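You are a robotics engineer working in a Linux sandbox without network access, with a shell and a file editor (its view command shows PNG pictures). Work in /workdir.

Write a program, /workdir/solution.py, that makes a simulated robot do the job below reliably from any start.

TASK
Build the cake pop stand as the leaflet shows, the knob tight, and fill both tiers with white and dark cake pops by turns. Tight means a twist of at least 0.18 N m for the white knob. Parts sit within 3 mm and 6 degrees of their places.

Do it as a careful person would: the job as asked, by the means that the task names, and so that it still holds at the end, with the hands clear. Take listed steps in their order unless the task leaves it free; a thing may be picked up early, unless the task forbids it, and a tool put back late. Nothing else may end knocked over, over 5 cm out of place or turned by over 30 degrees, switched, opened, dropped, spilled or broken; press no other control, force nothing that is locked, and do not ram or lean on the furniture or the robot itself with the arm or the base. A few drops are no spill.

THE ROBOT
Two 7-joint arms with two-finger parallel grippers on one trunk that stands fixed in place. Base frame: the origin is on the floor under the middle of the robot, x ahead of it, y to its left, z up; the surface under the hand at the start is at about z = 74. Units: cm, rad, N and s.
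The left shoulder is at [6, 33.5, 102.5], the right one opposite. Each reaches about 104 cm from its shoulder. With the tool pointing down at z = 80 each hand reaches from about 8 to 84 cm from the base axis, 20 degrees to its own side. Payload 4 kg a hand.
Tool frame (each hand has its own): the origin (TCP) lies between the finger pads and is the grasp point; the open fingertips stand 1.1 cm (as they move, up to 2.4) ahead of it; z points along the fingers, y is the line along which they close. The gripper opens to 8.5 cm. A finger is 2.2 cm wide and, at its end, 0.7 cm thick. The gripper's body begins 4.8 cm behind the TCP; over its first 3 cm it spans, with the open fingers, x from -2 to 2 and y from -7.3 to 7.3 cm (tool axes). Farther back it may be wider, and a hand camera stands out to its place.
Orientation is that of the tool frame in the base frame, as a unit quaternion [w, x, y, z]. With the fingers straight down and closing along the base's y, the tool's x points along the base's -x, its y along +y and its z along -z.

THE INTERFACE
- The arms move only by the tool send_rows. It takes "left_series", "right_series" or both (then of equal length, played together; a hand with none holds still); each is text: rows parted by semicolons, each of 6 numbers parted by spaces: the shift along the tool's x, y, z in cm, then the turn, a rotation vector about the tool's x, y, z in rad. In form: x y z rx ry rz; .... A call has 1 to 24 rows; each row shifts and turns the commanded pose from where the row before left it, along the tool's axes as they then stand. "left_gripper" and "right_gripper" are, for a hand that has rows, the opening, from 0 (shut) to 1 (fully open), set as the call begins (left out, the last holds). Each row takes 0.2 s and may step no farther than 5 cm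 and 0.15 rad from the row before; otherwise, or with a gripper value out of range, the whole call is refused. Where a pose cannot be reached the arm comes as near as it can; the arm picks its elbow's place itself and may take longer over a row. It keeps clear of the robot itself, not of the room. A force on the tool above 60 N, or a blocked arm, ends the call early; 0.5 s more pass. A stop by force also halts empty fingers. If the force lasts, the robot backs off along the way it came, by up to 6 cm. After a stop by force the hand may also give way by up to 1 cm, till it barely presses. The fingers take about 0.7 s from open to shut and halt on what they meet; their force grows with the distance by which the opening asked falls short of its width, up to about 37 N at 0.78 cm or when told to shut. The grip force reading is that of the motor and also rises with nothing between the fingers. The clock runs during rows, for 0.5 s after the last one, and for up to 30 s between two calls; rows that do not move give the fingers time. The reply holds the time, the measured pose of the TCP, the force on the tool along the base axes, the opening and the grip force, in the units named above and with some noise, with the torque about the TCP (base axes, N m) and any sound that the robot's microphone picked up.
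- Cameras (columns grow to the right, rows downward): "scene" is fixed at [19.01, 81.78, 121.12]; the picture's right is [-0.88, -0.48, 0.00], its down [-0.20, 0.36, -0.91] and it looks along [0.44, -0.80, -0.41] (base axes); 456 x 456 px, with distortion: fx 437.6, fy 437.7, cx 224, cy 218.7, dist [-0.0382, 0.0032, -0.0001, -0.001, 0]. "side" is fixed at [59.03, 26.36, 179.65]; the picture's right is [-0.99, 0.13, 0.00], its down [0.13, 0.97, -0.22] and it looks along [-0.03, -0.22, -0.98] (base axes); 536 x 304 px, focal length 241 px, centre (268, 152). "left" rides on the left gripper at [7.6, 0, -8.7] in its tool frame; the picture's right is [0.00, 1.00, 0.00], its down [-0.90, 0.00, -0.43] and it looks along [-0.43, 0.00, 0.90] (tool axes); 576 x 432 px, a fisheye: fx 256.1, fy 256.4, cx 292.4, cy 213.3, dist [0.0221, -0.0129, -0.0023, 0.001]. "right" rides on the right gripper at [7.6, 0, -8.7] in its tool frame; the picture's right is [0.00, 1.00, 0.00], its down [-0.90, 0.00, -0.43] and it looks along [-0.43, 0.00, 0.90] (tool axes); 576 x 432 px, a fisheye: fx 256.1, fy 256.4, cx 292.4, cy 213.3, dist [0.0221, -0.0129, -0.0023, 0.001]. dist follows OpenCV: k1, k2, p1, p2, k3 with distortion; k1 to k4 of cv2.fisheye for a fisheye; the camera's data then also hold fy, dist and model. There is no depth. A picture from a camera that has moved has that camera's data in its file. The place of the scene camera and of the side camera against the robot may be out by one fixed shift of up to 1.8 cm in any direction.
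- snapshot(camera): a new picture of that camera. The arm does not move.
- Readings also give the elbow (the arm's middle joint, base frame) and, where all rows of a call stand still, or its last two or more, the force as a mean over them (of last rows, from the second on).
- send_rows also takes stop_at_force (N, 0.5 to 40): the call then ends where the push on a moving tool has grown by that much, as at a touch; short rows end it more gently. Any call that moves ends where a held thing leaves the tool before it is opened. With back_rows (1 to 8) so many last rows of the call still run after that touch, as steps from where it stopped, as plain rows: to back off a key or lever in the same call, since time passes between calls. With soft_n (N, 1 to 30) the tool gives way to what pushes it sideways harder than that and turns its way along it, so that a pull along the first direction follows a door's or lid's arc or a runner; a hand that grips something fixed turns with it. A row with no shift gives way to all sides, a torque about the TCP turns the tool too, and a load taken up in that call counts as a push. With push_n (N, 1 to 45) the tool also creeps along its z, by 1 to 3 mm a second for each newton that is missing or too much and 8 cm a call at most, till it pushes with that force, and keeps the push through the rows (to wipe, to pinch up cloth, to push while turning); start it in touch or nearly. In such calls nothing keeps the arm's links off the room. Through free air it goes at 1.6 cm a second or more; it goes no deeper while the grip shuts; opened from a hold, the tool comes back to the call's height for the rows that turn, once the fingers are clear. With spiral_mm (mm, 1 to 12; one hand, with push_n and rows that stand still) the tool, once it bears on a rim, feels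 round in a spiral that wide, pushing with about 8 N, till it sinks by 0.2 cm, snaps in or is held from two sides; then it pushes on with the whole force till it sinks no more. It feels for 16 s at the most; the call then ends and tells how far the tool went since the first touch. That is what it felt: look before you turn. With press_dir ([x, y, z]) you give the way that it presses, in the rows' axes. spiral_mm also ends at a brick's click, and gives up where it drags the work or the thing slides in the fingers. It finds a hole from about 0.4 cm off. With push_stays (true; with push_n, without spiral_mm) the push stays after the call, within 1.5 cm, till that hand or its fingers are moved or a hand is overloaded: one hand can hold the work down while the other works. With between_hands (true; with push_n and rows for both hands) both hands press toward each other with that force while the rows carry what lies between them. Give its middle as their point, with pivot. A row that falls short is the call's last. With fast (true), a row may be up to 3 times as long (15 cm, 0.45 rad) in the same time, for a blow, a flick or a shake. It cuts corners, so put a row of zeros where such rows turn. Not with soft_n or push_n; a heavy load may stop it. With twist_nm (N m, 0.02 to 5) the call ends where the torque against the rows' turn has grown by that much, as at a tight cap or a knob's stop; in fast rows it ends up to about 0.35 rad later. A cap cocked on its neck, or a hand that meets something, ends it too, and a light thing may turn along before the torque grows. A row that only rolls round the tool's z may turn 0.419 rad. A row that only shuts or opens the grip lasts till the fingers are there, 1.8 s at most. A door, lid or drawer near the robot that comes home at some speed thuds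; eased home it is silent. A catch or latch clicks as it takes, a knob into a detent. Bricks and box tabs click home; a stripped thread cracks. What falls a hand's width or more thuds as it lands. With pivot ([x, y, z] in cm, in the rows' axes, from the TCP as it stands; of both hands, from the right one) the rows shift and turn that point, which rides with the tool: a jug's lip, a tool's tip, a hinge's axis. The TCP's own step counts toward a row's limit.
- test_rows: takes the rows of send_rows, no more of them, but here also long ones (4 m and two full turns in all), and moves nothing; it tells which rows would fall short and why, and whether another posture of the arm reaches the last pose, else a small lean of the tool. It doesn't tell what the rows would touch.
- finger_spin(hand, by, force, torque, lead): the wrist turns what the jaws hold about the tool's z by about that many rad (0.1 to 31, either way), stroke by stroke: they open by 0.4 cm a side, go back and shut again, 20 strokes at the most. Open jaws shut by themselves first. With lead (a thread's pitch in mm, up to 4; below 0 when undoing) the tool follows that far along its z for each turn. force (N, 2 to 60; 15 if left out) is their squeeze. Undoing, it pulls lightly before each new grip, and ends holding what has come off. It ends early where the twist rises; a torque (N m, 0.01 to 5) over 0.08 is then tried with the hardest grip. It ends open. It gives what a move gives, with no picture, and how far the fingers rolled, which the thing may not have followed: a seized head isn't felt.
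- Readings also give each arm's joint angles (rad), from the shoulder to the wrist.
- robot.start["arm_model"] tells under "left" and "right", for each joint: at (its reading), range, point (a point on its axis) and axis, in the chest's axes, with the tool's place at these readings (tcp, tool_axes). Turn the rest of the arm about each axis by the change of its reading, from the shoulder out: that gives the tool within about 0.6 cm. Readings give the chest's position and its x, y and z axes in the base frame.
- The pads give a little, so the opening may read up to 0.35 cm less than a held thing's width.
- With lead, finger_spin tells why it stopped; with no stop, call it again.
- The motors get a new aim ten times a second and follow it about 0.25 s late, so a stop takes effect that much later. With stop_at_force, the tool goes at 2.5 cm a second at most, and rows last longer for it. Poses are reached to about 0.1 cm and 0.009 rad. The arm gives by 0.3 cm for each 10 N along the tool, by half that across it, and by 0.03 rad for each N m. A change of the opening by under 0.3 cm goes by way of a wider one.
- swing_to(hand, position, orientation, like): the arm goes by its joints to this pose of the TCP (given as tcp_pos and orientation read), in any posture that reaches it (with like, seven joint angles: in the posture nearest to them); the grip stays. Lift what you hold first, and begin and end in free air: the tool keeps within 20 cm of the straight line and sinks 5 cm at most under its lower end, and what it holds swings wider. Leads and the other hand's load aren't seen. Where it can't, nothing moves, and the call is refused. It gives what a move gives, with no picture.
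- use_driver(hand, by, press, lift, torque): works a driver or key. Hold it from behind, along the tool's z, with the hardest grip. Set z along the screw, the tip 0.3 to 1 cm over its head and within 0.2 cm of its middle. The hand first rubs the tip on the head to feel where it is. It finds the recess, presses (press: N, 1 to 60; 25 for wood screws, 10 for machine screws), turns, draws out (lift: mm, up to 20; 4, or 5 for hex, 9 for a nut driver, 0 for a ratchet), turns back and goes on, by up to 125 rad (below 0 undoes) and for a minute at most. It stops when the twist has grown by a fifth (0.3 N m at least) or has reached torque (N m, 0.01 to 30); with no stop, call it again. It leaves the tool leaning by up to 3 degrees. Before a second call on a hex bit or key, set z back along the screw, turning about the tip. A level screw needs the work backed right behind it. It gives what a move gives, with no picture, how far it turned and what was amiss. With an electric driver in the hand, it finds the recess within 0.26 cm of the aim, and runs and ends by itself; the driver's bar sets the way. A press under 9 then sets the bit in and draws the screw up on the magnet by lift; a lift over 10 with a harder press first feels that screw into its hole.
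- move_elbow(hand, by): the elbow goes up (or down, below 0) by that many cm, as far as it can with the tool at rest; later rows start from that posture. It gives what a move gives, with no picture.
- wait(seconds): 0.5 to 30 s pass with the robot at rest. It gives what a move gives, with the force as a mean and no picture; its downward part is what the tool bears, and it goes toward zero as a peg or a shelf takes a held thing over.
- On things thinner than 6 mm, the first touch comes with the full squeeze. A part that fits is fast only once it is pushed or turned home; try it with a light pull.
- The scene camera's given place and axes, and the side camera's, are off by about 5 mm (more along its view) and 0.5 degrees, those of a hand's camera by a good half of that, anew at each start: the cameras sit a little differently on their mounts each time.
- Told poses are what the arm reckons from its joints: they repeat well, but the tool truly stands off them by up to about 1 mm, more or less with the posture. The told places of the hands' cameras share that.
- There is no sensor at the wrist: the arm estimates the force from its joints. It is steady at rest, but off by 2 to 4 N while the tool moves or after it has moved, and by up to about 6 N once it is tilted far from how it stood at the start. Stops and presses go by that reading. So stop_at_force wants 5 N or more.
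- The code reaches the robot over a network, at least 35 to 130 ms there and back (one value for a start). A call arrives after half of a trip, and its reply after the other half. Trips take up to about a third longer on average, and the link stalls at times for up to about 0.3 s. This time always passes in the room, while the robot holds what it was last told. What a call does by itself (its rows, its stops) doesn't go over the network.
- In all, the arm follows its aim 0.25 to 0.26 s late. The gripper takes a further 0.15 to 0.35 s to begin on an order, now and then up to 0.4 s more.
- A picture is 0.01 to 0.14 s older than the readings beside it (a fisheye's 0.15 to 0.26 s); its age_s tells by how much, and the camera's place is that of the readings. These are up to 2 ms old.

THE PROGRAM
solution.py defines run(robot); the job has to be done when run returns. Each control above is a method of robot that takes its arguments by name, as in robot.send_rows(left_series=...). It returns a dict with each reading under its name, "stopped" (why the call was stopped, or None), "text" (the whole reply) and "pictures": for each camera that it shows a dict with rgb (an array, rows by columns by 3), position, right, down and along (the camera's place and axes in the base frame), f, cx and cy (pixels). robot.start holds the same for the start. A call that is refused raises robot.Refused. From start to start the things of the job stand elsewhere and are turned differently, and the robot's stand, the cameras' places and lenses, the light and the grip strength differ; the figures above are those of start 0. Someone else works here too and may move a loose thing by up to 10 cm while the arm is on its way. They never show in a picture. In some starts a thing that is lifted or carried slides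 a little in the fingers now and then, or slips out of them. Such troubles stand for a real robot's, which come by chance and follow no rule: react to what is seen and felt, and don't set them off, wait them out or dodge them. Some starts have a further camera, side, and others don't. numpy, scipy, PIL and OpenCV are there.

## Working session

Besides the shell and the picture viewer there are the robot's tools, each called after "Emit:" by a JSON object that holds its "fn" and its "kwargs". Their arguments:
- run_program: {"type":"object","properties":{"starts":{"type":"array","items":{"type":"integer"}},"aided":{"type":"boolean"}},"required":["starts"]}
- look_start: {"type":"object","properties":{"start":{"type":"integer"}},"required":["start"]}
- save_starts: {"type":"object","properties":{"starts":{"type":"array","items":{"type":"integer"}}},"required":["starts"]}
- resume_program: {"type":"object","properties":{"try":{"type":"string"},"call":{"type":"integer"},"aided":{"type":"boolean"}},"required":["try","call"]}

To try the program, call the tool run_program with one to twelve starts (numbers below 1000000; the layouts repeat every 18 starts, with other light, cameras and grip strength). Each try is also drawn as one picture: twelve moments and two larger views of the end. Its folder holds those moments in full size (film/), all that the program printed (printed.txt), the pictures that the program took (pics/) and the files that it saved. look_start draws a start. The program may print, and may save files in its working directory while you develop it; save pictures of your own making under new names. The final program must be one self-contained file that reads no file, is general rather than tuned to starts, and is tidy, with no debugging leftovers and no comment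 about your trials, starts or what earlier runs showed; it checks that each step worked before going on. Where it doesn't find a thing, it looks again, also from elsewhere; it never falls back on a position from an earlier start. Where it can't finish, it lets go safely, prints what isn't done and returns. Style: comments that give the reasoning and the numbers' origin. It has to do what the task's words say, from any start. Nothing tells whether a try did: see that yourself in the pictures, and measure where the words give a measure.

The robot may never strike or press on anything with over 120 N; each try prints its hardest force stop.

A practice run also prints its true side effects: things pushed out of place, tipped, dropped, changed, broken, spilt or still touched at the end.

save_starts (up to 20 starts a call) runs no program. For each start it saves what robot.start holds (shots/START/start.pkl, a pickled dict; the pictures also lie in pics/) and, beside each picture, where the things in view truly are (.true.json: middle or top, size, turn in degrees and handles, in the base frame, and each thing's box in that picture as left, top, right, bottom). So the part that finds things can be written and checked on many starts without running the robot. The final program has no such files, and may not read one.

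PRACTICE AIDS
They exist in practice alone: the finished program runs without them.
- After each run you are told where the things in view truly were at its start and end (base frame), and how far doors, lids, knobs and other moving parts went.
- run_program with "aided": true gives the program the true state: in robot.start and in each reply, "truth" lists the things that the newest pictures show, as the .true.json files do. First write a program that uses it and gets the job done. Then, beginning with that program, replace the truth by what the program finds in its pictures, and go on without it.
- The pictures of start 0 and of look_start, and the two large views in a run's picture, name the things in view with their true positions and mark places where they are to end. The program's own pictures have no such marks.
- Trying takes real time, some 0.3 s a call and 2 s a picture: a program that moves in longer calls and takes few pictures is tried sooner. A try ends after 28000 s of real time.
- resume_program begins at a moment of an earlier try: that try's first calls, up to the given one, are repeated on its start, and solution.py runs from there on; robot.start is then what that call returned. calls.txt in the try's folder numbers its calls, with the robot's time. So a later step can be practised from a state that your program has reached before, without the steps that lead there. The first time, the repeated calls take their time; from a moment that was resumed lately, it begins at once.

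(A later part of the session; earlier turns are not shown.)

```bash
cd /workdir && cat src/j_job.py
```

```text
# ------------------------------------------------------------------ the job

# Where each hand looks from, as x, y to its own side, z and forward lean.  With a lean of
# CAMERA_TILT the camera looks straight down.  All are above the finished stand.
LOOKOUTS = [(42, 38, 100, 0), (42, 12, 100, 0), (71, 12, 97, CAMERA_TILT), (71, 38, 97, CAMERA_TILT),
            (49, 38, 97, CAMERA_TILT), (49, 12, 97, CAMERA_TILT)]
# While something is missing or can't be got at, it looks again from these shifts in x and y.
DETOURS = [(0, 0), (3, 9), (-3, -11)]
TOUCH = 9.0             # N; the force reading is off by up to 4 N while the tool moves
KNOB_OPENING = 4.7      # 0.9 cm to spare on each side of the knob
THREAD_PITCH = 1.25     # mm, that of an M8 rod
KNOB_ENTRY = 0.38       # the knob goes this far onto the rod before the threads meet
FIRST_WIND = 2.35       # rad: what the wrist can turn in one go from the middle of its range
TIGHT = 0.23            # N m: the 0.18 asked for, and twice the error of a mean of twelve readings
HARDEST_GRIP = 28.0     # N; the pads slip at 0.01 N m for each N, and from 0.35 N m on the held foot may turn too
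# Where a stick tries for its hole, in cm along the camera's view and across it.  It finds
# the hole from 0.25 cm off, and a picture errs most along the view.
PECKS = [(0, 0), (0.4, 0), (-0.4, 0), (0.2, 0.35), (0.2, -0.35), (-0.2, 0.35), (-0.2, -0.35),
         (0.8, 0), (-0.8, 0), (0.6, 0.35), (0.6, -0.35), (-0.6, 0.35), (-0.6, -0.35), (0, 0.7), (0, -0.7)]
MOST_MOVES = 70         # the job takes 14, and one more for each thing that has to be taken anew
MOST_TROUBLES = 14
MOST_MISHAPS = 3        # with one thing in hand; then it is put down, to be taken anew


class Job:
    def __init__(self, robot):
        self.robot, self.world = robot, World()
        self.arms = [Arm(robot, side) for side in ('left', 'right')]
        self.arms[0].other, self.arms[1].other = self.arms[::-1]
        self.calibrated = False
        self.surveyed = False       # nothing has been touched since the last survey
        self.doubt = True           # it has to look round before the next move
        self.detour = 0             # how many surveys in a row have shown no move to make
        self.troubles = 0
        self.mishaps = 0            # troubles with the thing that is now in hand
        self.twist = 0.0            # N m that the knob was felt to bear
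        self.tier_slack = 0.045     # rad by which the tier may stand askew; each try to turn it adds a little

    def holder(self):
        return next((arm for arm in self.arms if arm.held), None)

    # -------------------------------------------------------------- getting about

    def go(self, arm, pose):
        arm.aim = pose
        legs = route(arm, pose, self.world.obstacles() + [OtherHand(arm.other)])
        # Every third pose makes a row, and a repeated one keeps the arm from cutting the corner.
        arm.follow([leg[i] for leg in legs for i in [*range(3, len(leg), 3), -1, -1]][:-1])
        if legs and arm.pose.misses(legs[-1][-1], 0.5, 0.04):
            raise Trouble(f'the {arm.side} arm fell short')

    def go_home(self, arm):
        if arm.pose.misses(arm.home, 1.0, 0.1):
            try:
                self.go(arm, arm.home)
            except Trouble:
                # A swing sinks by up to 5 cm, so it begins that far above the finished stand.
                height = max(arm.home.tcp[2] + arm.overhang / 2, arm.pose.tcp[2])
                arm.feel(arm.within_reach(Pose(at_height(arm.pose.tcp, height), arm.pose.axes)), 20, 2.0)
        # With the elbow up, no joint is more than 0.5 rad off at home.
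        if arm.pose.misses(arm.home, 1.0, 0.1) or abs(arm.joints - EASY_JOINTS).max() > 0.9:
            arm.swing_home()

    # -------------------------------------------------------------- looking

    def lookout(self, arm, x, y, z, lean):
        self.go(arm, arm.within_reach(Pose([x, y, z + arm.overhang], leaning([0, -lean, 0], np.pi))))
        view = arm.look()
        if arm.held:
            hide_thing(view, arm.load)
        return view

    def calibrate(self, arm, views):
        """The pads at two openings tell where the camera sits on the hand."""
        self.go(arm, Pose([49, 25 * arm.sign, 97], arm.pose.axes))
        arm.grip(3.0)
        arm.mount = fit_mount([views[0], views[-1], arm.look()]).values
        for view in views:
            view.set_mount(arm.mount)

    def look_round(self):
        views, foot, (ahead, aside) = [], self.world.foot, DETOURS[self.detour]
        for arm in sorted(self.arms, key=lambda arm: not arm.pose.misses(arm.home, 1.0, 0.1)):
            self.go_home(arm.other)
            self.go_home(arm)
            if not arm.held:
                arm.grip(OPEN)
            places = [(x + ahead, (y + aside) * arm.sign, z, lean) for x, y, z, lean in LOOKOUTS]
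            if 'knob' in self.world.built:
                # The pops on the stand hide each other, except from nearly straight above.
                x, y, _ = foot.middle
                places += [(x - CAMERA_PLACE[0] + dx, y + 4 * arm.sign, 104, 0) for dx in (4, -4)]
            own = [self.lookout(arm, *place) for place in places]
            if not self.calibrated:
                self.calibrate(arm, own)
            views += own
        self.calibrated = True
        return views

    def note(self, part):
        """A part that has been seen counts as built if it sits on the rod as the leaflet shows."""
        world = self.world
        done = world.on_rod(part) and part.end[2] < SEATS[part.kind] + 0.5 and part.kind != 'knob'
        if done and part.kind == 'tier':
            askew = wrap(bearing(part.spoke) - world.foot.yaw - world.tier_turn, TAU / 4)
            print('   askew %.1f' % np.degrees(askew))
            done, self.tier_slack = abs(askew) < self.tier_slack, self.tier_slack + 0.012
            world.tier_turn += askew * done
        if done:
            world.built.append(part.kind)
        else:
            world.things.append(part)

    def survey(self):
        """Finds everything anew."""
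        views, world = self.look_round(), self.world
        foot, block, leaflet = find_wood(views)
        if not foot:
            self.detour = (self.detour + 1) % len(DETOURS)
            raise Trouble('the foot is not in sight')
        planted = [(hole.owner, hole.index) for hole in world.holes() if world.filled(hole)] if world.foot else []
        # The foot looks the same every 60 degrees, but the colours of its holes don't.
        yaw = world.foot.yaw + wrap(foot.yaw - world.foot.yaw, TAU / 6) if world.foot else foot.yaw
        world.foot, world.block, world.leaflet = Foot(*foot.middle[:2], yaw), block, leaflet or world.leaflet
        world.tray, world.cup, world.things = find_tray(views), find_cup(views) or world.cup, []
        in_hand = [arm.held.kind for arm in self.arms if arm.held]
        loose = [kind for kind in PARTS if kind not in world.built + in_hand]
        for kind in sorted(loose, key=lambda kind: kind != 'tier'):
            part = find_tier(views, world) if kind == 'tier' else find_part(kind, views, world)
            if kind == world.next_part():
                # A part that slipped out of the fingers may have fallen onto the rod.
                part = find_on_rod(kind, views, world) or part or find_on_rod(kind, views, world, stuck=True)
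            if part:
                self.note(part)
        # A part that has rolled against the leaflet shows how much of the card's margin is free.
        for part in world.things if world.leaflet else []:
            overlap = np.clip(-world.leaflet.gap(part.beads()[:, :3]).min(), 0, 0.5)
            world.leaflet = Leaflet(*world.leaflet.values + [overlap / np.cos(Leaflet.LEAN), 0, 0])
        if 'tier' in world.built:
            face = world.foot.centre(TIER_TOP)
            hole = hole_pattern_yaw(near_views(views, face), face, TIER_HOLE_RING, 4)
            world.tier_turn += wrap(hole - world.foot.yaw - world.tier_turn, TAU / 4)
        world.things += find_pops(views, world)
        hidden = [standing_in(hole, hole.colour) for hole in world.holes()
                  if (hole.owner, hole.index) in planted and not world.pop_in(hole)]
        print('   hidden', [(pop.origin, still_stands(pop, views)) for pop in hidden])
        world.things += [pop for pop in hidden if still_stands(pop, views)]
        print('   survey', world.foot.values.round(2), '%.0f' % np.degrees(world.tier_turn), world.built, ' '.join(t.kind[:3] + ('' if not world.hole_of(t) else ':' + world.hole_of(t).owner[0]) for t in world.things))
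        self.surveyed = True

    def look_at_load(self, arm):
        """A picture in which the held thing has been measured and then masked."""
        view = arm.look()
        load = sight_held(arm, view)
        if not load:
            kind = arm.held.kind
            if arm.opening < 1:     # a stick is too thin for the opening to tell whether it is there
                arm.held = None
            raise Trouble(f'the {NAMES[kind]} does not show in the fingers')
        arm.load = load.is_pop and arm.width > 1 and sight_stick(load, view, self.world) or load
        hide_thing(view, arm.load)
        return view

    def sight_foot(self, view):
        foot = sight_slab(self.world.foot, view, self.world)
        if not foot:
            raise Trouble('the foot is not where it was')
        self.world.foot = foot

    # -------------------------------------------------------------- taking

    def reach(self, move):
        """Puts the open fingers round a thing; returns it as last seen, or None if the move has to be planned anew."""
        arm, world, thing, pose = move.arm, self.world, move.thing, move.pose
        if arm.opening < move.width + move.spare:
            self.go(arm, pose.backed(HOVER))
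            arm.grip(move.width + move.spare)
        else:
            arm.grip(move.width + move.spare)
            self.go(arm, pose.backed(HOVER))
        self.surveyed = False
        for distance in (1.5, 0.0):
            seen = resight(thing, arm.look(), world)
            if not seen or angle_between(seen.axis, thing.axis) > 0.2:
                arm.follow([pose.backed(HOVER)], 1.0)
                if not seen:
                    raise Trouble(f'the {NAMES[thing.kind]} is not where it was')
                world.things[world.things.index(move.thing)] = seen
                return None
            rotation = turn(UP * wrap(bearing(seen.axis) - bearing(thing.axis)) * (not thing.upright))
            pose, thing = Pose(seen.origin + rotation @ (pose.tcp - thing.origin), rotation @ pose.axes), seen
            arm.follow([pose.backed(4.5 if distance else 1.5)], 1.0)
            if arm.feel(pose.backed(distance), TOUCH):
                arm.follow([pose.backed(HOVER)], 1.0)
                raise Trouble(f'the fingers met something on the way to the {NAMES[thing.kind]}')
        return thing

    def take(self, move):
        """Tells whether the thing is in hand."""
        arm, world = move.arm, self.world
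        self.go_home(arm.other)
        thing = self.reach(move)
        if not thing:
            return False
        arm.grip(0.0)
        print('   opening', arm.opening)
        # The pads give by up to 0.35 cm.
        if not -0.45 < arm.opening - move.width < 0.3:
            closed = arm.opening
            arm.grip(move.width + move.spare)
            arm.follow([arm.pose.backed(4.0)], 1.0)
            raise Trouble(f'the fingers closed to {closed:.1f} cm on the {NAMES[thing.kind]}')
        rise = rise_of(thing, world)
        world.things.remove(move.thing)
        # The fingers have centred what they closed on: a part, a ball or a stick.
        along = (arm.pose.tcp - thing.origin) @ thing.axis * (move.width < 1) if thing.is_pop else thing.length / 2
        sideways = arm.pose.axes[:, 1]
        arm.load = thing.moved(np.eye(3), sideways * ((arm.pose.tcp - thing.at(along)) @ sideways))
        arm.width, self.mishaps = move.width, 0
        if not world.on_rod(thing):
            arm.follow([arm.pose.shifted(rise * UP)], 0.8)
        return True

    # -------------------------------------------------------------- putting

    def stances(self, arm, goal):
        """Ways to leave the held thing at the goal.  If the fingers touch the table first, it falls the rest."""
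        on_table = not (self.world.hole_of(goal) or self.world.on_rod(goal))
        for drop in (0.0, 0.6, 1.2, 1.8) if on_table else (0.0,):
            stances = Stances(self.world, [arm], goal, Holds.of(arm), False, drop=drop)
            stances.costs += 5 * drop
            if np.isfinite(stances.costs.min()):
                break
        return stances

    def stance(self, arm, goal):
        """The best pose in which to leave the held thing at the goal."""
        stances = self.stances(arm, goal)
        if not np.isfinite(stances.costs.min()):
            raise Trouble(f'the {NAMES[goal.kind]} does not fit its place as it is held')
        return stances.pose(0, 0)[0]

    def bring(self, arm, goal):
        """To just above the goal; returns a picture from there in which the held thing has been measured."""
        for _ in range(3):
            self.go(arm, self.stance(arm, goal).shifted(rise_of(goal, self.world) * UP))
            before, view = arm.load, self.look_at_load(arm)
            if angle_between(before.axis, arm.load.axis) < 0.12 and norm(before.origin - arm.load.origin) < 0.5:
                return view
        raise Trouble(f'the {NAMES[goal.kind]} keeps shifting in the fingers')

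    def sink(self, arm, floor, slack):
        """Straight down, to `slack` past the floor at most; returns how far above the floor the held thing ends."""
        drop = arm.load.end[2] - floor + slack
        touched = arm.feel(arm.pose.shifted(-drop * UP), TOUCH, max(drop / 20, 0.2))
        print('   sink %.2f' % (arm.load.end[2] - floor), touched, arm.force)
        return arm.load.end[2] - floor

    def release(self, arm, thing):
        """Lets go, backs off and looks whether the thing has stayed."""
        arm.let_go(arm.width + RELEASE)
        arm.follow([arm.pose.backed(4.0)], 1.0)
        seen = resight(thing, arm.look(), self.world)
        if not seen:
            raise Trouble(f'the {NAMES[thing.kind]} did not stay where it was put')
        return seen

    def lay(self, arm, goal):
        """The held thing onto the table.  It comes down slowly from high enough for a stick that hangs."""
        self.go(arm, self.stance(arm, goal).shifted(STICK_LENGTH * UP))
        arm.load = sight_held(arm, arm.look()) or arm.load
        place = arm.aimed(as_let_go(goal))
        if not arm.feel(place.shifted(1.5 * UP), TOUCH, 0.5):
            arm.feel(place, TOUCH, 0.25)
        settled = standing_on(goal.at(goal.length / 2), goal.kind) if goal.steep else goal
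        self.world.things.append(self.release(arm, settled))

    def sight_mouth(self, arm, hole):
< truncated lines 281-384 >
...arm)
            stuck = self.sink(arm, SEATS[kind], 0.05) > 0.4
            if not stuck:
                return self.leave_on_rod(arm)
        self.lift_off_rod(arm)
        raise Trouble(f'the {NAMES[kind]} does not go down the rod')

    # -------------------------------------------------------------- the knob

    def hold_foot(self, arm):
        pose, cost = pressing_pose(self.world, arm)
        if not np.isfinite(cost):
            raise Trouble(f'the {arm.side} hand has no room to hold the foot')
        arm.grip(0.0)
        self.go(arm, pose.backed(HOVER))
        arm.follow([pose.backed(1.0).shifted(0.3 * UP), pose.shifted(0.7 * UP)], 1.0)
        if not arm.feel(pose.shifted(-0.7 * UP), 6, 0.2):
            arm.follow([pose.backed(HOVER)], 1.0)
            raise Trouble('the foot is not where it was')
        arm.send(still(6), push_n=25, push_stays=True, press_dir=(-UP @ arm.pose.axes).tolist())
        print('   press', (arm.pose.tcp - pose.tcp).round(2), arm.force)

    def start_thread(self, arm):
        """The held knob onto the rod, and far enough round that a light pull no longer lifts it."""
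        def wind(angle, **options):
            arm.send([[0, 0, 0, *angle / 17 * arm.held.axis]] * 17, pivot=arm.held.origin.tolist(), **options)

        self.onto_rod(arm, KNOB_ENTRY)
        for _ in range(2):
            wind(FIRST_WIND, push_n=6, press_dir=arm.held.axis.tolist())
            pressed = arm.pose
            arm.feel(pressed.shifted(0.7 * UP), TOUCH, 0.15)
            print('   pulled %.2f rose %.2f' % (ROD_TOP - arm.load.end[2], arm.pose.tcp[2] - pressed.tcp[2]), arm.force)
            if arm.pose.tcp[2] < pressed.tcp[2] + 0.25:
                knob = Thing('knob', self.world.foot.centre(ROD_TOP - KNOB_ENTRY + PARTS['knob'][1]))
                self.world.things.append(self.release(arm, knob))
                return
            wind(-FIRST_WIND)
            self.feel_round(arm)
        self.lift_off_rod(arm)
        raise Trouble('the knob does not catch the thread')

    def spin(self, arm, grasp):
        """Spins the knob till it resists: it has 5.7 turns to go.  The fingers end open, back at the grasp."""
        for _ in range(4):
            stopped = arm.take(self.robot.finger_spin(hand=arm.side, by=12, force=20, torque=0.3, lead=THREAD_PITCH))
            print('   spin', stopped, arm.joints[6])
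            if stopped:
                break
        arm.grip(KNOB_OPENING)
        arm.roll(-arm.joints[6])
        arm.follow([grasp], 0.5)

    def knob_height(self, arm, grasp):
        """How far the knob stands above its seat, felt with shut fingers on its top."""
        seated = Pose(at_height(grasp.tcp, SEATS['knob'] + PARTS['knob'][1] + fingertip(0)), grasp.axes)
        arm.follow([seated.shifted(1.5 * UP)], 1.0)
        arm.grip(0.0)
        arm.feel(seated.shifted(-0.7 * UP), 6, 0.12)
        height = arm.pose.tcp[2] - seated.tcp[2]
        arm.follow([seated.shifted(1.5 * UP)], 1.0)
        arm.grip(KNOB_OPENING)
        print('   knob height %.2f' % height)
        if height < -0.4:
            raise Trouble('the knob is not on the rod')
        if arm.feel(grasp, TOUCH):
            raise Trouble('the fingers met something on the way to the knob')
        return height

    def tight_opening(self, arm):
        """The opening to ask for that squeezes the knob with HARDEST_GRIP, or with all that the fingers have."""
        arm.grip(0.0)
        most, opening = arm.squeeze, arm.opening - 0.7
        if most < HARDEST_GRIP + 2:
            return 0.0
        # The force grows to its most over 0.8 cm of opening; where that begins is found by trying.
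        for _ in range(2):
            arm.grip(KNOB_OPENING)
            arm.grip(opening)
            opening += 0.8 * (arm.squeeze - HARDEST_GRIP) / most
        return max(opening, 0.0)

    def wrench(self, arm):
        """Turns the seated knob on till the pads slip, stroke after stroke; returns the twist that it bears.

        One reading of the twist is off by 0.08 N m, so it takes the mean of twelve, less
        that of as many with open fingers.  With a weak grip each new stroke gains a little.
        """
        def stroke(opening):
            arm.grip(opening)
            if not 2 * PARTS['knob'][0] - 0.6 < arm.opening:
                raise Trouble('the knob is no longer between the fingers')
            readings = []
            for _ in range(4):
                arm.roll(0.3)
                readings.append(-arm.moment @ arm.pose.ahead)
            arm.grip(KNOB_OPENING)
            arm.roll(-1.2)
            return np.mean(readings)

        tight = self.tight_opening(arm)
        print('   squeeze', arm.squeeze, tight)
        arm.grip(KNOB_OPENING)
        arm.roll(-0.6)
        idle, twists = np.mean([stroke(KNOB_OPENING) for _ in range(3)]), []
        while len(twists) < 4 or len(twists) < 12 and np.mean(twists[-3:]) < TIGHT:
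            twists.append(stroke(tight) - idle)
        print('   twists', np.array(twists))
        return np.mean(twists)

    def tighten(self, arm):
        """Screws the knob on the rod down to its seat."""
        world = self.world
        knob = next(filter(world.on_rod, world.things), None)
        if not knob:
            raise Trouble('the knob is not on the rod')
        stances = Stances(world, [arm], knob, HOLDS['knob'], True)
        move = Move(stances, stances)
        if not np.isfinite(move.cost) or not self.reach(move):
            raise Trouble(f'the {arm.side} hand cannot get at the knob')
        # With their tips 0.8 cm above its seat, the pads hold the knob's bulge all the way down.
        grasp = Pose(at_height(arm.pose.tcp, SEATS['knob'] + 0.8 + fingertip(move.width)), arm.pose.axes)
        try:
            arm.feel(grasp, TOUCH)
            for _ in range(3):
                self.spin(arm, grasp)
                height = self.knob_height(arm, grasp)
                if height < 0.15:       # the wrench's strokes make up for that much
                    break
            if height > 0.35:
                raise Trouble('the knob binds before it is down')
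            self.twist = self.wrench(arm)
            print(f'The knob bears a twist of about {self.twist:.2f} N m.')
        finally:
            arm.grip(KNOB_OPENING)
            arm.follow([grasp.backed(5.0)], 1.0)
        world.things.remove(knob)
        world.built.append('knob')

    def screw_on(self, arm):
        """The stand would turn along with the knob, so the other hand holds it down."""
        helper = arm.other
        self.surveyed = False
        if arm.held:
            self.bring(arm, self.world.seat('knob'))
            arm.raise_elbow()       # the other wrist may have to pass under it
        else:
            self.go_home(arm)
        self.hold_foot(helper)
        try:
            if arm.held:
                self.start_thread(arm)
            self.tighten(arm)
        finally:
            # Its aim lies 0.8 cm deeper than it stands, for the push.
            lifted = helper.pose.shifted(2.2 * UP)
            helper.follow([lifted, lifted, lifted.backed(HOVER)], 0.8)
        self.go_home(arm)

    # -------------------------------------------------------------- what comes next

    def put(self, arm, goal):
        self.go_home(arm.other)
        self.surveyed = False
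        hole = self.world.hole_of(goal)
        if hole:
            self.plant(arm, hole)
        elif not self.world.on_rod(goal):
            self.lay(arm, goal)
        elif goal.kind == 'knob':
            self.screw_on(arm)
        else:
            self.stack(arm)

    def wanted(self):
        """The places that the leaflet's next step fills."""
        world = self.world
        if world.next_part():
            return [world.seat(world.next_part())]
        holes = [hole for hole in world.holes() if hole.colour and not world.filled(hole)]
        # The far holes go first, so that no hand has to reach over a pop that it has set.
        return [standing_in(hole, hole.colour) for hole in sorted(holes, key=lambda hole: -hole.mouth[0])
                if hole.owner == holes[0].owner and not world.pop_in(hole)]

    def goal_for(self, arm, rest):
        """Where the thing that is still in hand after a trouble can go: its place, or else the table."""
        def easiest(goals):
            costs = [self.stances(arm, goal).costs.min() for goal in goals]
            return goals[np.argmin(costs)] if np.isfinite(min(costs, default=np.inf)) else None

        kind, places = arm.held.kind, [place for place in rests(self.world, arm.load) if not self.world.hole_of(place)]
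        wanted = [goal for goal in self.wanted() if goal.kind == kind and arm.width > 1 and not rest]
        goal = easiest(wanted) or easiest(places)
        # A stick that is held too steeply to lie gives way once its tip is on the table.
        for pitch in np.radians([30, 42, 54]):
            if not goal and arm.held.is_pop and arm.width > 1:
                arm.held, self.mishaps = Thing(kind, arm.held.origin, [np.sin(pitch), 0, np.cos(pitch)]), MOST_MISHAPS
                goal = easiest(places)
        if not goal:
            raise Trouble(f'there is no place for the {NAMES[kind]}')
        return goal

    def set_aside(self, thing):
        if thing.toppled:
            return stand_up(self.world, self.arms, thing)
        return relay(self.world, self.arms, Stances(self.world, self.arms, thing, HOLDS[thing.kind], True), [])[0]

    def next_move(self):
        world, goals = self.world, self.wanted()
        spare = [thing for thing in world.things if not (world.hole_of(thing) and world.filled(world.hole_of(thing)))]
        # What lies on the stand, or stands in a wrong hole, would be in the way.
        stand = [world.foot] + [world.seat(kind) for kind in world.built]
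        for thing in spare:
            points = thing.beads()[:, :3]
            if points[:, 2].max() > FOOT_TOP and min(solid.gap(points).min() for solid in stand) < 0.8:
                move = self.set_aside(thing)
                if move:
                    return move
        for goal in goals:
            things = [thing for thing in spare if thing.kind == goal.kind]
            move = things and plan(world, self.arms, things, goal)
            if move:
                return move
        # What is needed can't be got at, or the way to its place is blocked, so something has to make room.
        needed = [thing for thing in spare if thing.kind in [goal.kind for goal in goals]]
        neighbours = [other for reach in (ELBOW_ROOM / 2, ELBOW_ROOM) for other in spare for thing in needed
                      if other is not thing and other.gap(thing.beads()[:, :3]).min() < reach]
        near_foot = [thing for thing in spare if needed and world.foot.gap(at_height(thing.origin, TABLE)) < 8]
        return next(filter(None, map(self.set_aside, dict.fromkeys(neighbours + near_foot))), None)

    def step(self):
        """One move; tells whether there was any to make."""
        world, arm = self.world, self.holder()
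        unfinished = next(filter(world.on_rod, world.things), None)
        if arm:
            self.put(arm, self.goal_for(arm, self.mishaps >= MOST_MISHAPS))
        elif unfinished:
            stances = Stances(world, self.arms, unfinished, HOLDS[unfinished.kind], True)
            move = Move(stances, stances)
            if not np.isfinite(move.cost):
                return False
            if unfinished.kind == 'knob':
                self.screw_on(move.arm)
            elif self.take(move):
                self.stack(move.arm)
        else:
            move = self.next_move()
            if not move:
                return False
            u = move.dbg[0]
            print(move.thing.kind, move.thing.origin.round(1), '->', move.goal.origin.round(1), move.arm.side, 'pitch %.0f yaw %.0f style %d cost %.1f' % (np.degrees(np.arctan2(u[0], u[2])), np.degrees(np.arcsin(u[1])), move.dbg[1], move.cost))
            if self.take(move):
                self.put(move.arm, move.goal)
        return True

    @contextlib.contextmanager
    def guarded(self):
        """Tells of a trouble and goes on; later plans shun the pose at which it came.

        A search or a fit that is left with nothing to work on ends in a ValueError.
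        """
        try:
            yield
        except (Trouble, self.robot.Refused, ValueError) as trouble:
            print(f'Trouble: {trouble}.')
            self.troubles, self.mishaps, self.doubt = self.troubles + 1, self.mishaps + 1, True
            for arm in self.arms:
                if arm.aim and arm.aim is not arm.home:
                    arm.shunned.append(arm.aim)

    def undone(self):
        world = self.world
        holes = [hole for hole in world.holes() if hole.colour and not world.filled(hole)] if world.foot else []
        return ([f'the {NAMES[kind]}' for kind in PARTS if kind not in world.built]
                + [f'a {NAMES[hole.colour]} in the {hole.owner}' for hole in holes])

    def work(self):
        """Move by move.  After a trouble, and before it believes that nothing is left to do, it looks round."""
        for arm in self.arms:
            with self.guarded():
                arm.swing_home()
        for _ in range(MOST_MOVES):
            with self.guarded():
                if self.doubt:
                    self.survey()
                self.doubt = not self.step()
                self.detour = self.detour + 1 if self.doubt and self.surveyed else 0
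            if self.detour and not self.undone() or self.detour == len(DETOURS) or self.troubles > MOST_TROUBLES:
                break

    def set_down(self, arm):
        """The last resort: with the fingers down over free table, and lower till something touches."""
        self.go_home(arm)
        spot = free_spots(self.world, arm.load)[0]
        self.go(arm, arm.within_reach(Pose(at_height(spot, arm.home.tcp[2]), arm.home.axes)))
        arm.feel(Pose(at_height(arm.pose.tcp, TABLE), arm.pose.axes), TOUCH, 0.5)
        arm.let_go(arm.width + RELEASE)
        arm.follow([arm.pose.backed(HOVER)], 1.0)

    def finish(self):
        """Puts down what is still in hand, takes the hands away and tells what isn't done."""
        for put_down in (lambda arm: self.put(arm, self.goal_for(arm, True)), self.set_down):
            if self.holder():
                with self.guarded():
                    put_down(self.holder())
        for arm in self.arms:
            with self.guarded():
                self.go_home(arm)
        undone = self.undone()
        # A knob that runs free reads about 0.05 N m.
        if 'knob' in self.world.built and self.twist < 0.08:
            undone.append('the knob may not be tight')
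        print('Not done: ' + ', '.join(undone) + '.' if undone else 'The stand is built and filled.')


def run(robot):
    job = Job(robot)
    try:
        job.work()
    finally:
        job.finish()
```

```bash
cd /workdir && sed -n 278,392p src/j_job.py
```

```text
        self.world.things.append(self.release(arm, settled))

    def sight_mouth(self, arm, hole):
        """Measures the held stick and a hole; returns the hole's mouth.

        The stick would hide the hole, so its tip goes beside it.  Seen in one picture and so
        close together, the two share the camera's errors.  What remains is the tip's distance
        from the camera, and that is known too once the tip touches the wood.
        """
        world, sides = self.world, heading(np.arange(12) * TAU / 12)
        poses, obstacles = arm.tip_at(hole.mouth).shifted(1.15 * sides), world.obstacles()
        room = gripper_gaps(poses.shifted(0.5 * UP), gripper_boxes(arm.opening), obstacles, arm.held).min(1)
        in_view = view_gaps(poses, hole.mouth + 1.15 * sides, obstacles)
        nearer = sides @ unit((arm.pose.camera - arm.load.end) * [1, 1, 0])
        off_the_wood = world.room(hole.mouth + 1.8 * sides - 0.3 * UP) > 0
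        # On the camera's side the stick would hide the hole, and on the far side seem to stand in it.
        hiding = np.maximum(2 * nearer, -0.4 * nearer)
        beside = poses[np.argmin(3 * off_the_wood + hiding - 3 * np.minimum(room, 0.5) - np.minimum(in_view, 1))]
        arm.follow([beside.shifted(1.8 * UP)], 0.6)
        touched = arm.feel(beside.shifted(0.9 * UP), TOUCH) or arm.feel(beside.shifted(-1.4 * UP), 7, 0.12)
        view = self.look_at_load(arm)
        sight, sunk = arm.load.end - view.position, hole.mouth[2] - arm.load.end[2]
        print('   touch', touched, (sight * sunk / sight[2]).round(2))
        if touched:
            arm.load = arm.load.moved(np.eye(3), sight * sunk / sight[2])
        arm.follow([arm.pose.shifted((0.6 if touched else 2.2) * UP)], 0.5)
        mouth = sight_hole(hole, view)
        return hole.mouth if mouth is None else mouth

    def peck(self, arm, mouth, depth, pecks):
        """Lowers the stick at a hole's mouth, and then round it; tells whether it has gone home."""
        onward = unit((arm.load.end - arm.pose.camera) * [1, 1, 0])
        poses = arm.tip_at(mouth + 0.5 * UP).shifted(np.array(pecks) @ [onward, np.cross(UP, onward)])
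        room = gripper_gaps(poses, gripper_boxes(arm.opening), self.world.obstacles()).min(1)
        for pose in poses[room > min(room[0], 0.2) - 0.1]:
            arm.follow([pose], 0.5)
            short = self.sink(arm, mouth[2] - depth, 0.9)
            if 0.45 < short < depth - 0.6:
                # It is in the hole, and what stopped it was friction.
                short = self.sink(arm, mouth[2] - depth, 0.9)
            if abs(short) < 0.55:
                return True
            arm.follow([arm.pose.shifted((depth - short + 0.5) * UP)], 0.6)
            if abs(short - depth) > 0.6:
                break       # it met neither the wood nor the hole's bottom, so it isn't held as thought
        return False

    def plant(self, arm, hole):
        """The held pop into a hole."""
        world, kind = self.world, arm.held.kind
        view = self.bring(arm, standing_in(hole, kind))
        if hole.colour:
            self.sight_foot(view)
        else:
            world.block = sight_slab(world.block, view, world) or world.block
        hole = next(other for other in world.holes() if (other.owner, other.index) == (hole.owner, hole.index))
        for count in (3, 7, len(PECKS)):
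            if self.peck(arm, self.sight_mouth(arm, hole), hole.depth, PECKS[:count]):
                world.things.append(self.release(arm, standing_in(hole, kind)))
                return
        arm.follow([arm.pose.shifted(1.5 * UP)], 0.6)
        self.mishaps = MOST_MISHAPS
        raise Trouble(f'the stick does not go into the hole in the {hole.owner}')

    def at_depth(self, arm, depth):
        """The pose that holds a part plumb, so far down the rod."""
        kind = arm.held.kind
        return arm.aimed(self.world.seat(kind).moved(np.eye(3), (ROD_TOP - depth - SEATS[kind]) * UP))

    def onto_rod(self, arm, entry):
        """The held part over the rod's tip, by `entry` cm if nothing stops it."""
        self.sight_foot(self.bring(arm, self.world.seat(arm.held.kind)))
        arm.follow([self.at_depth(arm, -0.8)], 0.5)
        self.sight_foot(self.look_at_load(arm))
        arm.follow([self.at_depth(arm, -0.4)], 0.5)
        touched = arm.feel(self.at_depth(arm, entry + 0.1), TOUCH, 0.2)
        print('   entry %.2f' % (ROD_TOP - arm.load.end[2]), touched, arm.force)
        return not touched

    def feel_round(self, arm):
        """A held part that bears on the rod's tip, or jams on it, is worked loose in a spiral."""
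        r = arm.send(still(4), push_n=8, spiral_mm=4, press_dir=arm.held.axis.tolist())
        print('   spiral %.2f' % (ROD_TOP - arm.load.end[2]), r, arm.force)

    def lift_off_rod(self, arm):
        arm.feel(arm.pose.shifted((ROD_TOP + 1.4 - arm.load.end[2]) * UP), 20, 0.5)

    def leave_on_rod(self, arm):
        """The tier rolls in the fingers on its way down the rod, so it is turned once more on its seat."""
        seat = self.world.seat(arm.held.kind)
        if seat.kind == 'tier':
            tier = sight_held(arm, arm.look()) or arm.load
            rotation = turn(UP * wrap(bearing(seat.spoke) - bearing(tier.spoke), TAU / 4))
            print('   turn tier %.1f' % np.degrees(turn_vector(rotation)[2]))
            arm.follow(list(glide(arm.pose, arm.pose.turned(rotation, seat.origin)))[1:])
        self.note(self.release(arm, seat))

    def stack(self, arm):
        """The held part down the rod to its seat."""
        kind = arm.held.kind
        if self.world.on_rod(arm.load):
            stuck = arm.feel(self.at_depth(arm, ROD_TOP - arm.load.end[2] - 0.1), 20, 0.2)
        else:
            stuck = not self.onto_rod(arm, 1.0)
        for _ in range(4):
            if stuck:
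                self.feel_round(arm)
            stuck = self.sink(arm, SEATS[kind], 0.05) > 0.4
            if not stuck:
                return self.leave_on_rod(arm)
        self.lift_off_rod(arm)
        raise Trouble(f'the {NAMES[kind]} does not go down the rod')

    # -------------------------------------------------------------- the knob
```

```bash
cd /workdir && cat src/i_plan.py
```

```text
# ------------------------------------------------------------------ planning

# Ways to take a thing in ever tighter places: how far above the usual place the fingers stay
# (as a share of the grip's depth) and how far to the side of it, how much wider than the
# thing they open, and what that costs in safety.  The last suits straight walls alone.
STYLES = np.array([(0.0, 0.0, 1.8, 0.0), (0.27, 0.0, 1.8, 0.3), (0.27, 0.0, 0.8, 1.2), (0.27, 0.5, 0.9, 2.0),
                   (0.27, -0.5, 0.9, 2.0), (0.5, 0.0, 0.8, 2.2), (1.1, 0.0, 1.2, 4.0)])
HOVER = 6.0         # from here the camera checks a thing before the fingers go round it
ELBOW_ROOM = 9.0    # what stands this near to a thing may keep the hand's body from it
RELAY_COST = 3.0    # of setting a thing down on the way, to take it anew


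class Holds:
    """Ways for a thing to sit in the fingers: its origin and its frame in the tool's axes.

    The fingers close on `width`, `depth` behind their tips and `along` the thing's axis.
    The axis is pitched from the tool's z toward the camera, and yawed toward a finger.
    With by_corner, depth tells how far the pads' leading corner passes the axis.
    """

    def __init__(self, width, depth, alongs, pitches, yaws=(0,), by_corner=False):
        along, pitch, yaw = np.array(list(itertools.product(alongs, np.radians(pitches), np.radians(yaws)))).T
        aims = np.column_stack([np.cos(yaw) * np.sin(pitch), np.sin(yaw), np.cos(yaw) * np.cos(pitch)])
        self.width, self.depth, self.frames = width, depth, shortest_turn(UP, aims)
        onward = unit(UP - aims * aims[:, 2:]) if by_corner else UP
        corner = PAD_HALF_WIDTH * np.clip(onward * [1.5, 0, 0], -1, 1)
        self.origins = fingertip(width) * UP + corner - depth * onward - along[:, None] * aims
        self.costs = np.minimum(pitch ** 2 * np.where(pitch < 0, 1.5, 1), 2.5) + 2 * yaw ** 2

    @classmethod
    def of(cls, arm):
        """The one hold that an arm has."""
        holds = cls(arm.width, 0, [0], [0])
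        holds.origins, holds.frames = arm.held.origin[None], arm.held.frame[None]
        return holds

    def poses(self, thing, count):
        """The tool's poses for each hold, in `count` even steps round the thing's axis."""
        spins = turn(np.multiply.outer(np.arange(count) * TAU / count, UP))
        axes = thing.frame @ spins @ np.swapaxes(self.frames, 1, 2)[:, None]
        return Pose(thing.origin - np.einsum('hsij,hj->hsi', axes, self.origins), axes)


PITCHES = (0, 15, 30, 45, 60, -15, -30, -45, -60)
# The hub is only 2 cm high and the collar 1.2 cm.  A stick that is pitched away from the
# camera by 15 to 60 degrees hides behind its ball; one that lies is 82 degrees from plumb.
HOLDS = {'column': Holds(3.0, 1.1, [1.2], PITCHES), 'tier': Holds(2.8, 1.1, [0.6], PITCHES),
         'collar': Holds(2.2, 0.5, [0.4], PITCHES), 'knob': Holds(2.9, 1.1, [1.3], PITCHES)}
# A toppled part is taken aslant, so that the hand leans the other way once the part stands.
# The pads stay 0.45 cm clear of what it lies on.  The collar is too small to be held by a corner.
SLANTS = (15, 30, 37, 45, 52, 60, 75, 90, 110, 135, -15, -30, -45, -52, -60, -90, -135)
TOPPLED_HOLDS = {kind: Holds(2 * PARTS[kind][0], PARTS[kind][0] - 0.45, [along], slants, by_corner=True)
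                 for kind, along, slants in (('column', 1.6, SLANTS), ('knob', 1.0, SLANTS),
                                             ('collar', 0.4, (70, 80, 90, 110, -70, -80, -90, -110)))}
COLLAR_TILT = np.radians(35)    # let go like this it falls flat, for its balance point is at 59 degrees
HOLDS['white'] = HOLDS['dark'] = Holds(
    2 * BALL_RADIUS, 1.1, [0], (0, 15, 30, 42, 54, 66, 82, 100, -10, -66, -82, -100, -115, -130),
    (0, 20, -20, 40, -40, 55, -55))
# Where there is no room for the fingers beside its ball, a pop is fetched out by its stick.
STICK_HOLDS = Holds(2 * STICK_RADIUS, 0.7, [3.2, 4.5, 6.5], (67, 82, 97, 112, -67, -82, -97, -112, -127))


def makeshift_holds(thing):
    """Holds that only serve to fetch a thing out of a corner: a toppled part by its two ends, or near either."""
    if not thing.toppled:
        return [STICK_HOLDS] * thing.is_pop
    return [Holds(thing.length, thing.radius - 0.45, [thing.length / 2], [0], (90, -90)),
            Holds(2 * thing.radius, thing.radius - 0.45, np.array([0.1, 0.7, 0.9]) * thing.length,
                  (45, 68, 90, 112, 135, -45, -68, -90, -112, -135), by_corner=True)]


def unease(poses, boxes, obstacles):
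    """The cost of coming near things: slight at 1 cm, and infinite within what the cameras may err by."""
    if not len(poses):
        return np.zeros(0)
    gaps = gripper_gaps(poses, boxes, obstacles)
    return np.where(gaps < 0.12, np.inf, 4 * np.exp(-abs(gaps) / 0.3)).sum(1)


def jaws(width, spare):
    """All that the fingers sweep as they shut on a thing."""
    tip = fingertip(width)
    swept = [[-PAD_HALF_WIDTH, -(width + spare) / 2, tip - 3.75], [PAD_HALF_WIDTH, (width + spare) / 2, tip]]
    return np.concatenate([gripper_boxes(width + spare), [swept]])


class Bulk:
    """What of a thing the fingers have to keep off: the tier's disc, and a pop's stick or its ball."""

    def __init__(self, thing, holds):
        self.thing = thing
        if holds is STICK_HOLDS:
            self.spheres = beads(thing.origin, BALL_RADIUS)
        elif thing.is_pop:
            self.spheres = beads(thing.at(np.geomspace(1.7, STICK_LENGTH, 16)), STICK_RADIUS)
        else:
            self.spheres = beads([])

    def gap(self, points):
        if self.thing.kind != 'tier':
            return np.full(points.shape[:-1], np.inf)
        start, *size = self.thing.cylinders()[1]
        return cylinder_gap(points, self.thing.at(start), self.thing.axis, *size)

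    def beads(self):
        return self.spheres


def rise_of(thing, world):
    """How far a thing has to move straight up or down to be free of its place."""
    hole = world.hole_of(thing)
    if hole:
        return hole.depth + 1.8
    return ROD_TOP + 1.4 - thing.end[2] if world.on_rod(thing) else 2.5


def view_gaps(poses, tips, obstacles):
    """How near anything comes to the camera's line of sight to the tip of a pop that the hand holds plumb."""
    line = tips + np.arange(2, 16)[:, None, None] * unit(poses.camera - tips)
    gaps = [thing.gap(line) for thing in obstacles if isinstance(thing, Thing)]
    gaps.append(norm(line - tips - STICK_LENGTH * UP) - BALL_RADIUS)
    gaps.append(box_gaps(poses.to_tool(line.swapaxes(0, 1)), finger_boxes(2 * BALL_RADIUS)).T)
    return np.min(gaps, (0, 1))


def as_let_go(thing):
    """A thing that is to lie is let go level and 0.2 cm over the table, which leaves room for the fingers."""
    return thing if thing.steep else Thing(thing.kind, thing.origin + 0.2 * UP, thing.axis * [1, 1, 0])


class Stances:
    """For each arm and hold, the best pose in which to take a thing where it is, or to leave it there.

    `drop` is how far it may fall as it is let go, because the fingers meet the table first.
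    """

    def __init__(self, world, arms, thing, holds, taking, without=(), drop=0.0):
        self.arms, self.thing, self.holds, self.rise = arms, thing, holds, rise_of(thing, world)
        self.obstacles, self.hole = world.obstacles(thing, *without), world.hole_of(thing)
        poses = holds.poses(thing if taking else as_let_go(thing), 4 if thing.kind == 'tier' and not taking else 24)
        poses = poses.shifted(drop * UP)
        stops = poses, poses.backed(HOVER if taking else 4.0), poses.shifted(self.rise * UP)
        costs = np.array([np.max([arm.strain(stop) for stop in stops], 0) for arm in arms])
        # Beyond 70 degrees of lean the forearm, which isn't modelled, would come too low.
        lean = angle_between(poses.ahead, -UP)
        costs += np.where(lean > np.radians(70), np.inf, 0.5 * lean ** 2)
        if thing.kind == 'knob' and world.on_rod(thing):
            # To be spun it has to sit along the tool's axis, with the last joint in the middle of
            # its range, and the other hand has to be able to hold the foot.
            costs += [np.where(lean > 0.25, np.inf, arm.posture(poses)[3] ** 2 + pressing_pose(world, arm.other)[1])
                      for arm in arms]
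        alive = np.isfinite(costs).any(0)
        crowding, self.styles = np.full(alive.shape, np.inf), np.zeros(alive.shape, int)
        crowding[alive], self.styles[alive] = (self.taking if taking else self.leaving)(poses[alive])
        costs += crowding
        self.poses, self.spins, self.costs = poses, costs.argmin(-1), costs.min(-1)
        self.least = np.min(self.costs + holds.costs)

    def taking(self, poses):
        thing, width = self.thing, self.holds.width
        best, styles = np.full(len(poses), np.inf), np.zeros(len(poses), int)
        # Most poses fail at the table, which is quick to test, so that comes first.
        table, *others = self.obstacles
        # A rod that goes through the thing may be between the jaws.
        through = [other for other in others if isinstance(other, Rod) and other.gap(thing.end) < 0.5]
        others = [other for other in others if other not in through]
        for style, (_, _, spare, extra) in enumerate(STYLES[:-1] if thing.is_pop or thing.toppled else STYLES):
            styled = self.styled(poses, style)
            cost = np.where(best > extra + 0.5, extra, np.inf)
            for boxes, obstacles in ((jaws(width, spare), [table]), (jaws(width, spare), others),
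                                     (gripper_boxes(width), [Bulk(thing, self.holds)] + through)):
                alive = np.isfinite(cost)
                cost[alive] += unease(styled[alive], boxes, obstacles)
            styles[cost < best], best = style, np.minimum(best, cost)
        return self.with_way_in(best, self.styled(poses, styles)), styles

    def leaving(self, poses):
        costs = unease(poses, gripper_boxes(self.holds.width + RELEASE), self.obstacles)
        if self.hole and len(poses):
            # The camera should see the stick meet its hole.
            costs += 4 * ramp(view_gaps(poses.shifted(self.hole.depth * UP), self.hole.mouth, self.obstacles), 0.9, 0.2)
        return self.with_way_in(costs, poses), 0

    def with_way_in(self, costs, poses):
        """The costs, raised where the way in or out is tighter than the place itself."""
        boxes, lifted = gripper_boxes(self.holds.width), [poses.shifted(share * self.rise * UP) for share in (0.5, 1)]
        for passing in (poses.backed(3.0), poses.backed(HOVER), *lifted):
            alive = np.isfinite(costs)
            costs[alive] = np.maximum(costs[alive], unease(passing[alive], boxes, self.obstacles))
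        return costs

    def styled(self, poses, style):
        higher, aside = STYLES[style].T[:2, ..., None]
        return poses.shifted(higher * self.holds.depth * UP + aside * poses.axes[..., 0])

    def pose(self, arm, hold):
        """The pose, and how much wider than the thing the fingers open."""
        index = hold, self.spins[arm, hold]
        return self.styled(self.poses[index], self.styles[index]), STYLES[self.styles[index], 2]


class Move:
    """The best way to take a thing from one place to another in one hold."""

    def __init__(self, source, target):
        costs = source.costs + target.costs + source.holds.costs
        arm, hold = np.unravel_index(costs.argmin(), costs.shape)
        self.arm, self.cost, self.thing, self.goal = source.arms[arm], costs.min(), source.thing, target.thing
        self.width, (self.pose, self.spare) = source.holds.width, source.pose(arm, hold)
        self.dbg = source.holds.frames[hold][:, 2], source.styles[hold, source.spins[arm, hold]]


def standing_in(hole, colour):
    return Thing(colour, hole.ball)


def standing_on(spot, kind):
    return Thing(kind, at_height(spot, TABLE + PARTS[kind][1]))


def free_spots(world, thing):
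    """Three places on the table, with room round them and near the robot; the best comes first.

    A pop stays near where it is.  A part goes toward the middle, where both hands reach it.
    """
    spots = np.array(list(itertools.product(range(42, 76, 2), range(-44, 50, 2), [TABLE + 1.0])))
    free = np.minimum.reduce([other.gap(spots) for other in world.obstacles(thing)[1:]])
    remote = 0.03 * norm(spots - thing.origin) + 0.12 * np.maximum(abs(spots[:, 1]) - 15, 0) * (not thing.is_pop)
    merit = np.minimum(free - (10 if thing.is_pop else 8), 0) - remote - 0.08 * abs(spots[:, 0] - 55)
    chosen = []
    for spot in spots[np.argsort(-merit)]:
        if len(chosen) < 3 and all(norm(spot - other) > 15 for other in chosen):
            chosen.append(spot)
    return chosen


def rests(world, thing):
    """Where a thing could wait to be taken anew: on the table, or in the block."""
    others = world.obstacles(thing)[1:]
    places = []
    for spot in free_spots(world, thing):
        if not thing.is_pop:
            places.append(standing_on(spot, thing.kind))
        if thing.toppled and thing.kind == 'collar':
            axes = heading(np.radians([120, 180, 240])) * np.sin(COLLAR_TILT) - UP * np.cos(COLLAR_TILT)
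            places += [Thing('collar', at_height(spot, TABLE + 2.1), axis) for axis in axes]    # 0.5 cm clear
        # A part that lies the wrong way round, or stands on its head, is turned by way of its side.
        if thing.is_pop or thing.toppled:
            slope = (BALL_RADIUS - STICK_RADIUS) / STICK_LENGTH * thing.is_pop
            places += [Thing(thing.kind, at_height(spot, TABLE + thing.radius) - 2 * way, way - slope * UP)
                       for way in heading(np.radians([-100, -50, 0, 50, 100]))]
    places = [place for place in places if min(other.gap(place.beads()[:, :3]).min() for other in others) > 2
              and norm(place.origin - thing.origin) + norm(place.end - thing.end) > 3]
    # A pop that stood near a fallen part would be in the way again.
    spare_holes = [hole for hole in world.holes() if not hole.colour and not world.pop_in(hole)
                   and all(other.is_pop or other.gap(hole.mouth) > ELBOW_ROOM for other in world.things)]
    return places + [standing_in(hole, thing.kind) for hole in spare_holes if thing.is_pop]


def relay(world, arms, source, targets):
    """The first move of the best way by a rest, and the cost of both moves."""
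    thing, best = source.thing, (None, np.inf)
    makeshifts = [Stances(world, arms, thing, holds, True) for holds in makeshift_holds(thing)]
    for place in rests(world, thing):
        again = None
        for start in [source] + makeshifts * (not place.steep):
            if start.least + RELAY_COST > best[1]:
                continue
            first = Move(start, Stances(world, arms, place, start.holds, False, [thing]))
            if first.cost + RELAY_COST < best[1]:
                again = again or Stances(world, arms, place, source.holds, True, [thing])
                then = min((Move(again, target).cost for target in targets), default=again.least)
                # A rest from which the goal is still out of reach is better than no move at all.
                best = min(best, (first, first.cost + RELAY_COST + min(then, 30)), key=lambda pair: pair[1])
    return best


def first_move(world, arms, things, targets):
    """The next move toward getting one of the things to one of the targets, or None."""
    targets = [target for target in targets if np.isfinite(target.least)]
    if not targets:
        return None
    sources = [Stances(world, arms, thing, targets[0].holds, True) for thing in things]
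    moves = [Move(source, target) for source in sources for target in targets]
    # Pops that lie about fit few holes directly, so they go first where they do.
    best = min(moves, key=lambda move: move.cost + RELAY_COST * bool(world.hole_of(move.thing)))
    if best.cost < 7:       # dearer than that, two easy moves may be safer
        return best
    options = [(move, move.cost) for move in moves] + [relay(world, arms, source, targets) for source in sources]
    best, cost = min(options, key=lambda pair: pair[1])
    return best if np.isfinite(cost) else None


def stand_up(world, arms, part):
    """The next move toward standing a toppled part on the table, or None."""
    return first_move(world, arms, [part], [Stances(world, arms, place, TOPPLED_HOLDS[part.kind], False, [part])
                                            for place in rests(world, part) if place.steep])


def plan(world, arms, things, goal):
    """The next move toward getting one of the things to the goal, or None."""
    if things[0].toppled:
        return stand_up(world, arms, things[0])
    parts = [thing for thing in things if not thing.is_pop]
    return first_move(world, arms, things, [Stances(world, arms, goal, HOLDS[goal.kind], False, parts)])


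class Sweep:
    """The room that a hand takes as it spins the knob, with 2.5 cm to spare: its pads, its links and its camera."""
    STEPS = ((SEATS['knob'], 3.7), (SEATS['knob'] + 5.5, 7.3), (SEATS['knob'] + 10.5, 11.0))

    def __init__(self, foot):
        self.foot = foot

    def gap(self, points):
        gaps = [cylinder_gap(points, self.foot.centre(z), UP, radius, 20) for z, radius in self.STEPS]
        return np.minimum.reduce(gaps) - 2.5

    def beads(self):
        return np.vstack([rim(self.foot.centre(z), UP, radius) for z, radius in self.STEPS]) + [0, 0, 0, 2.5]


def pressing_pose(world, arm):
    """Where a shut hand can hold the foot down while the other spins the knob, and the cost of that."""
    # Best from its own side, so that the forearms stay apart.
    veer, lean, spin = np.radians(list(itertools.product(range(-90, 91, 15), (25, 35, 45, 55), range(0, 360, 15)))).T
    outward = heading(arm.sign * (np.radians(105) + veer))
    axes = leaning(np.cross(UP, outward) * lean[:, None], spin)
    # 7.6 cm out is clear of the tier, and far enough in that the push doesn't tip the foot.
    poses = Pose(world.foot.centre(FOOT_TOP) + 7.6 * outward - fingertip(0) * axes[..., 2], axes)
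    lowest = poses.to_room(np.vstack([box_corners(box) for box in finger_boxes(0.0)]))[..., 2].min(1)
    poses = poses.shifted((FOOT_TOP - lowest)[:, None] * UP)
    costs = arm.strain(poses) + arm.strain(poses.backed(HOVER)) + veer ** 2 + 4 * (lean - 0.7) ** 2
    costs += 2 * abs(axes[:, 2, 1])     # the pads' flat end bears better than a corner
    knobs = [thing for thing in world.things if thing.kind == 'knob']
    for passing in (poses, poses.backed(HOVER)):
        for obstacles in ([Sweep(world.foot)], world.obstacles(world.foot, *knobs)):
            alive = np.isfinite(costs)
            costs[alive] += unease(passing[alive], gripper_boxes(0.0), obstacles)
    return poses[costs.argmin()], costs.min()


class OtherHand:
    """The hand that isn't moving, as an obstacle."""

    def __init__(self, arm):
        self.pose, self.boxes = arm.pose, gripper_boxes(arm.opening)

    def gap(self, points):
        local = (points - self.pose.tcp) @ self.pose.axes
        return box_gaps(local, self.boxes)

    def beads(self):
        return beads(self.pose.to_room(np.vstack([box_edges(box, 4.0) for box in self.boxes[-5:]])))


class Clutter:
    """The layer over the table in which someone may have moved things."""

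    def gap(self, points):
        return points[..., 2] - (CUP_TOP - 1.5)

    def beads(self):
        return beads([])


def route(arm, goal, obstacles):
    """Legs of a free path to a pose: up, across and down, no higher than need be."""
    boxes = gripper_boxes(arm.opening)

    def gaps(*legs):
        return np.min([gripper_gaps(arm.within_reach(leg), boxes, obstacles, arm.held).min(0) for leg in legs], 0)

    # The way out and the way in may be as tight as the ends are, and want 1 cm to spare where they can have it.
    ends = gaps(arm.pose[None], goal[None])

    def lack(*legs):
        return max(np.max(np.minimum(ends, 1.0) - 0.1 - gaps(*legs)), 0)

    def from_under(pose):
        """A leaning hand may have to back out from under something before it can rise."""
        best, least = pose, lack(glide(pose, pose.shifted(14 * UP)))
        for backed in (pose.backed(distance) for distance in (2, 4, 7)):
            shortfall = lack(glide(pose, backed), glide(backed, backed.shifted(14 * UP))) if least else 0
            if shortfall < least - 0.05:
                best, least = backed, shortfall
        return best

    def excess(legs):
        return max(arm.shares(arm.within_reach(leg)).max() for leg in legs) - most_share

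    def ways(height):
        """Straight across; or plumb, which keeps the wrist from flipping through straight and from its limit."""
        def lifted(pose, most=np.inf):
            return pose.shifted(np.clip(height - pose.tcp[2], 0, most) * UP)

        yield lifted(start), lifted(end)
        yield lifted(start, 12), lifted(start).plumb(), lifted(end).plumb(), lifted(end, 12)

    def crossing(a, b):
        # The wrist has to turn the way that keeps its last joint in range.
        legs = [glide(a, b, turns) for turns in (0, 1, -1)]
        return min(legs, key=lambda leg: abs(np.unwrap(arm.posture(leg)[3])).max())

    start, end = from_under(arm.pose), from_under(goal)
    most_share = max(1.1, arm.shares(arm.pose).max(), arm.shares(goal).max())
    options = []
    for height in np.arange(min(start.tcp[2], end.tcp[2], 112), 114, 2.5):
        for stops in ways(height):
            up, over, down = glide(start, stops[0]), list(map(crossing, stops, stops[1:])), glide(stops[-1], end)
            # The quick way across wants 2.5 cm to spare.
            spare, hard = gaps(*over).min(), np.clip(excess([up, *over, down]), 0, 1)
            if not arm.held and norm((end.tcp - start.tcp)[:2]) > 8:
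                spare = min(spare, max(min(gripper_gaps(leg, boxes, [Clutter()]).min() for leg in over), 2.0))
            options.append((max(lack(up, down), 0.2 * (2.5 - spare)) + 0.4 * hard,
                            [glide(arm.pose, start), up, *over, down, glide(end, goal)]))
            if not hard:
                break
        if options[-1][0] <= 0:
            break
    legs = min(options, key=lambda option: option[0])[1]
    if np.any(gaps(*legs) < np.minimum(ends - 0.15, 0.1)):
        raise Trouble(f'there is no free way for the {arm.side} hand')
    return [arm.within_reach(leg) for leg in legs if leg[0].misses(leg[-1], 0.02, 0.002) or len(leg) > 2]
```

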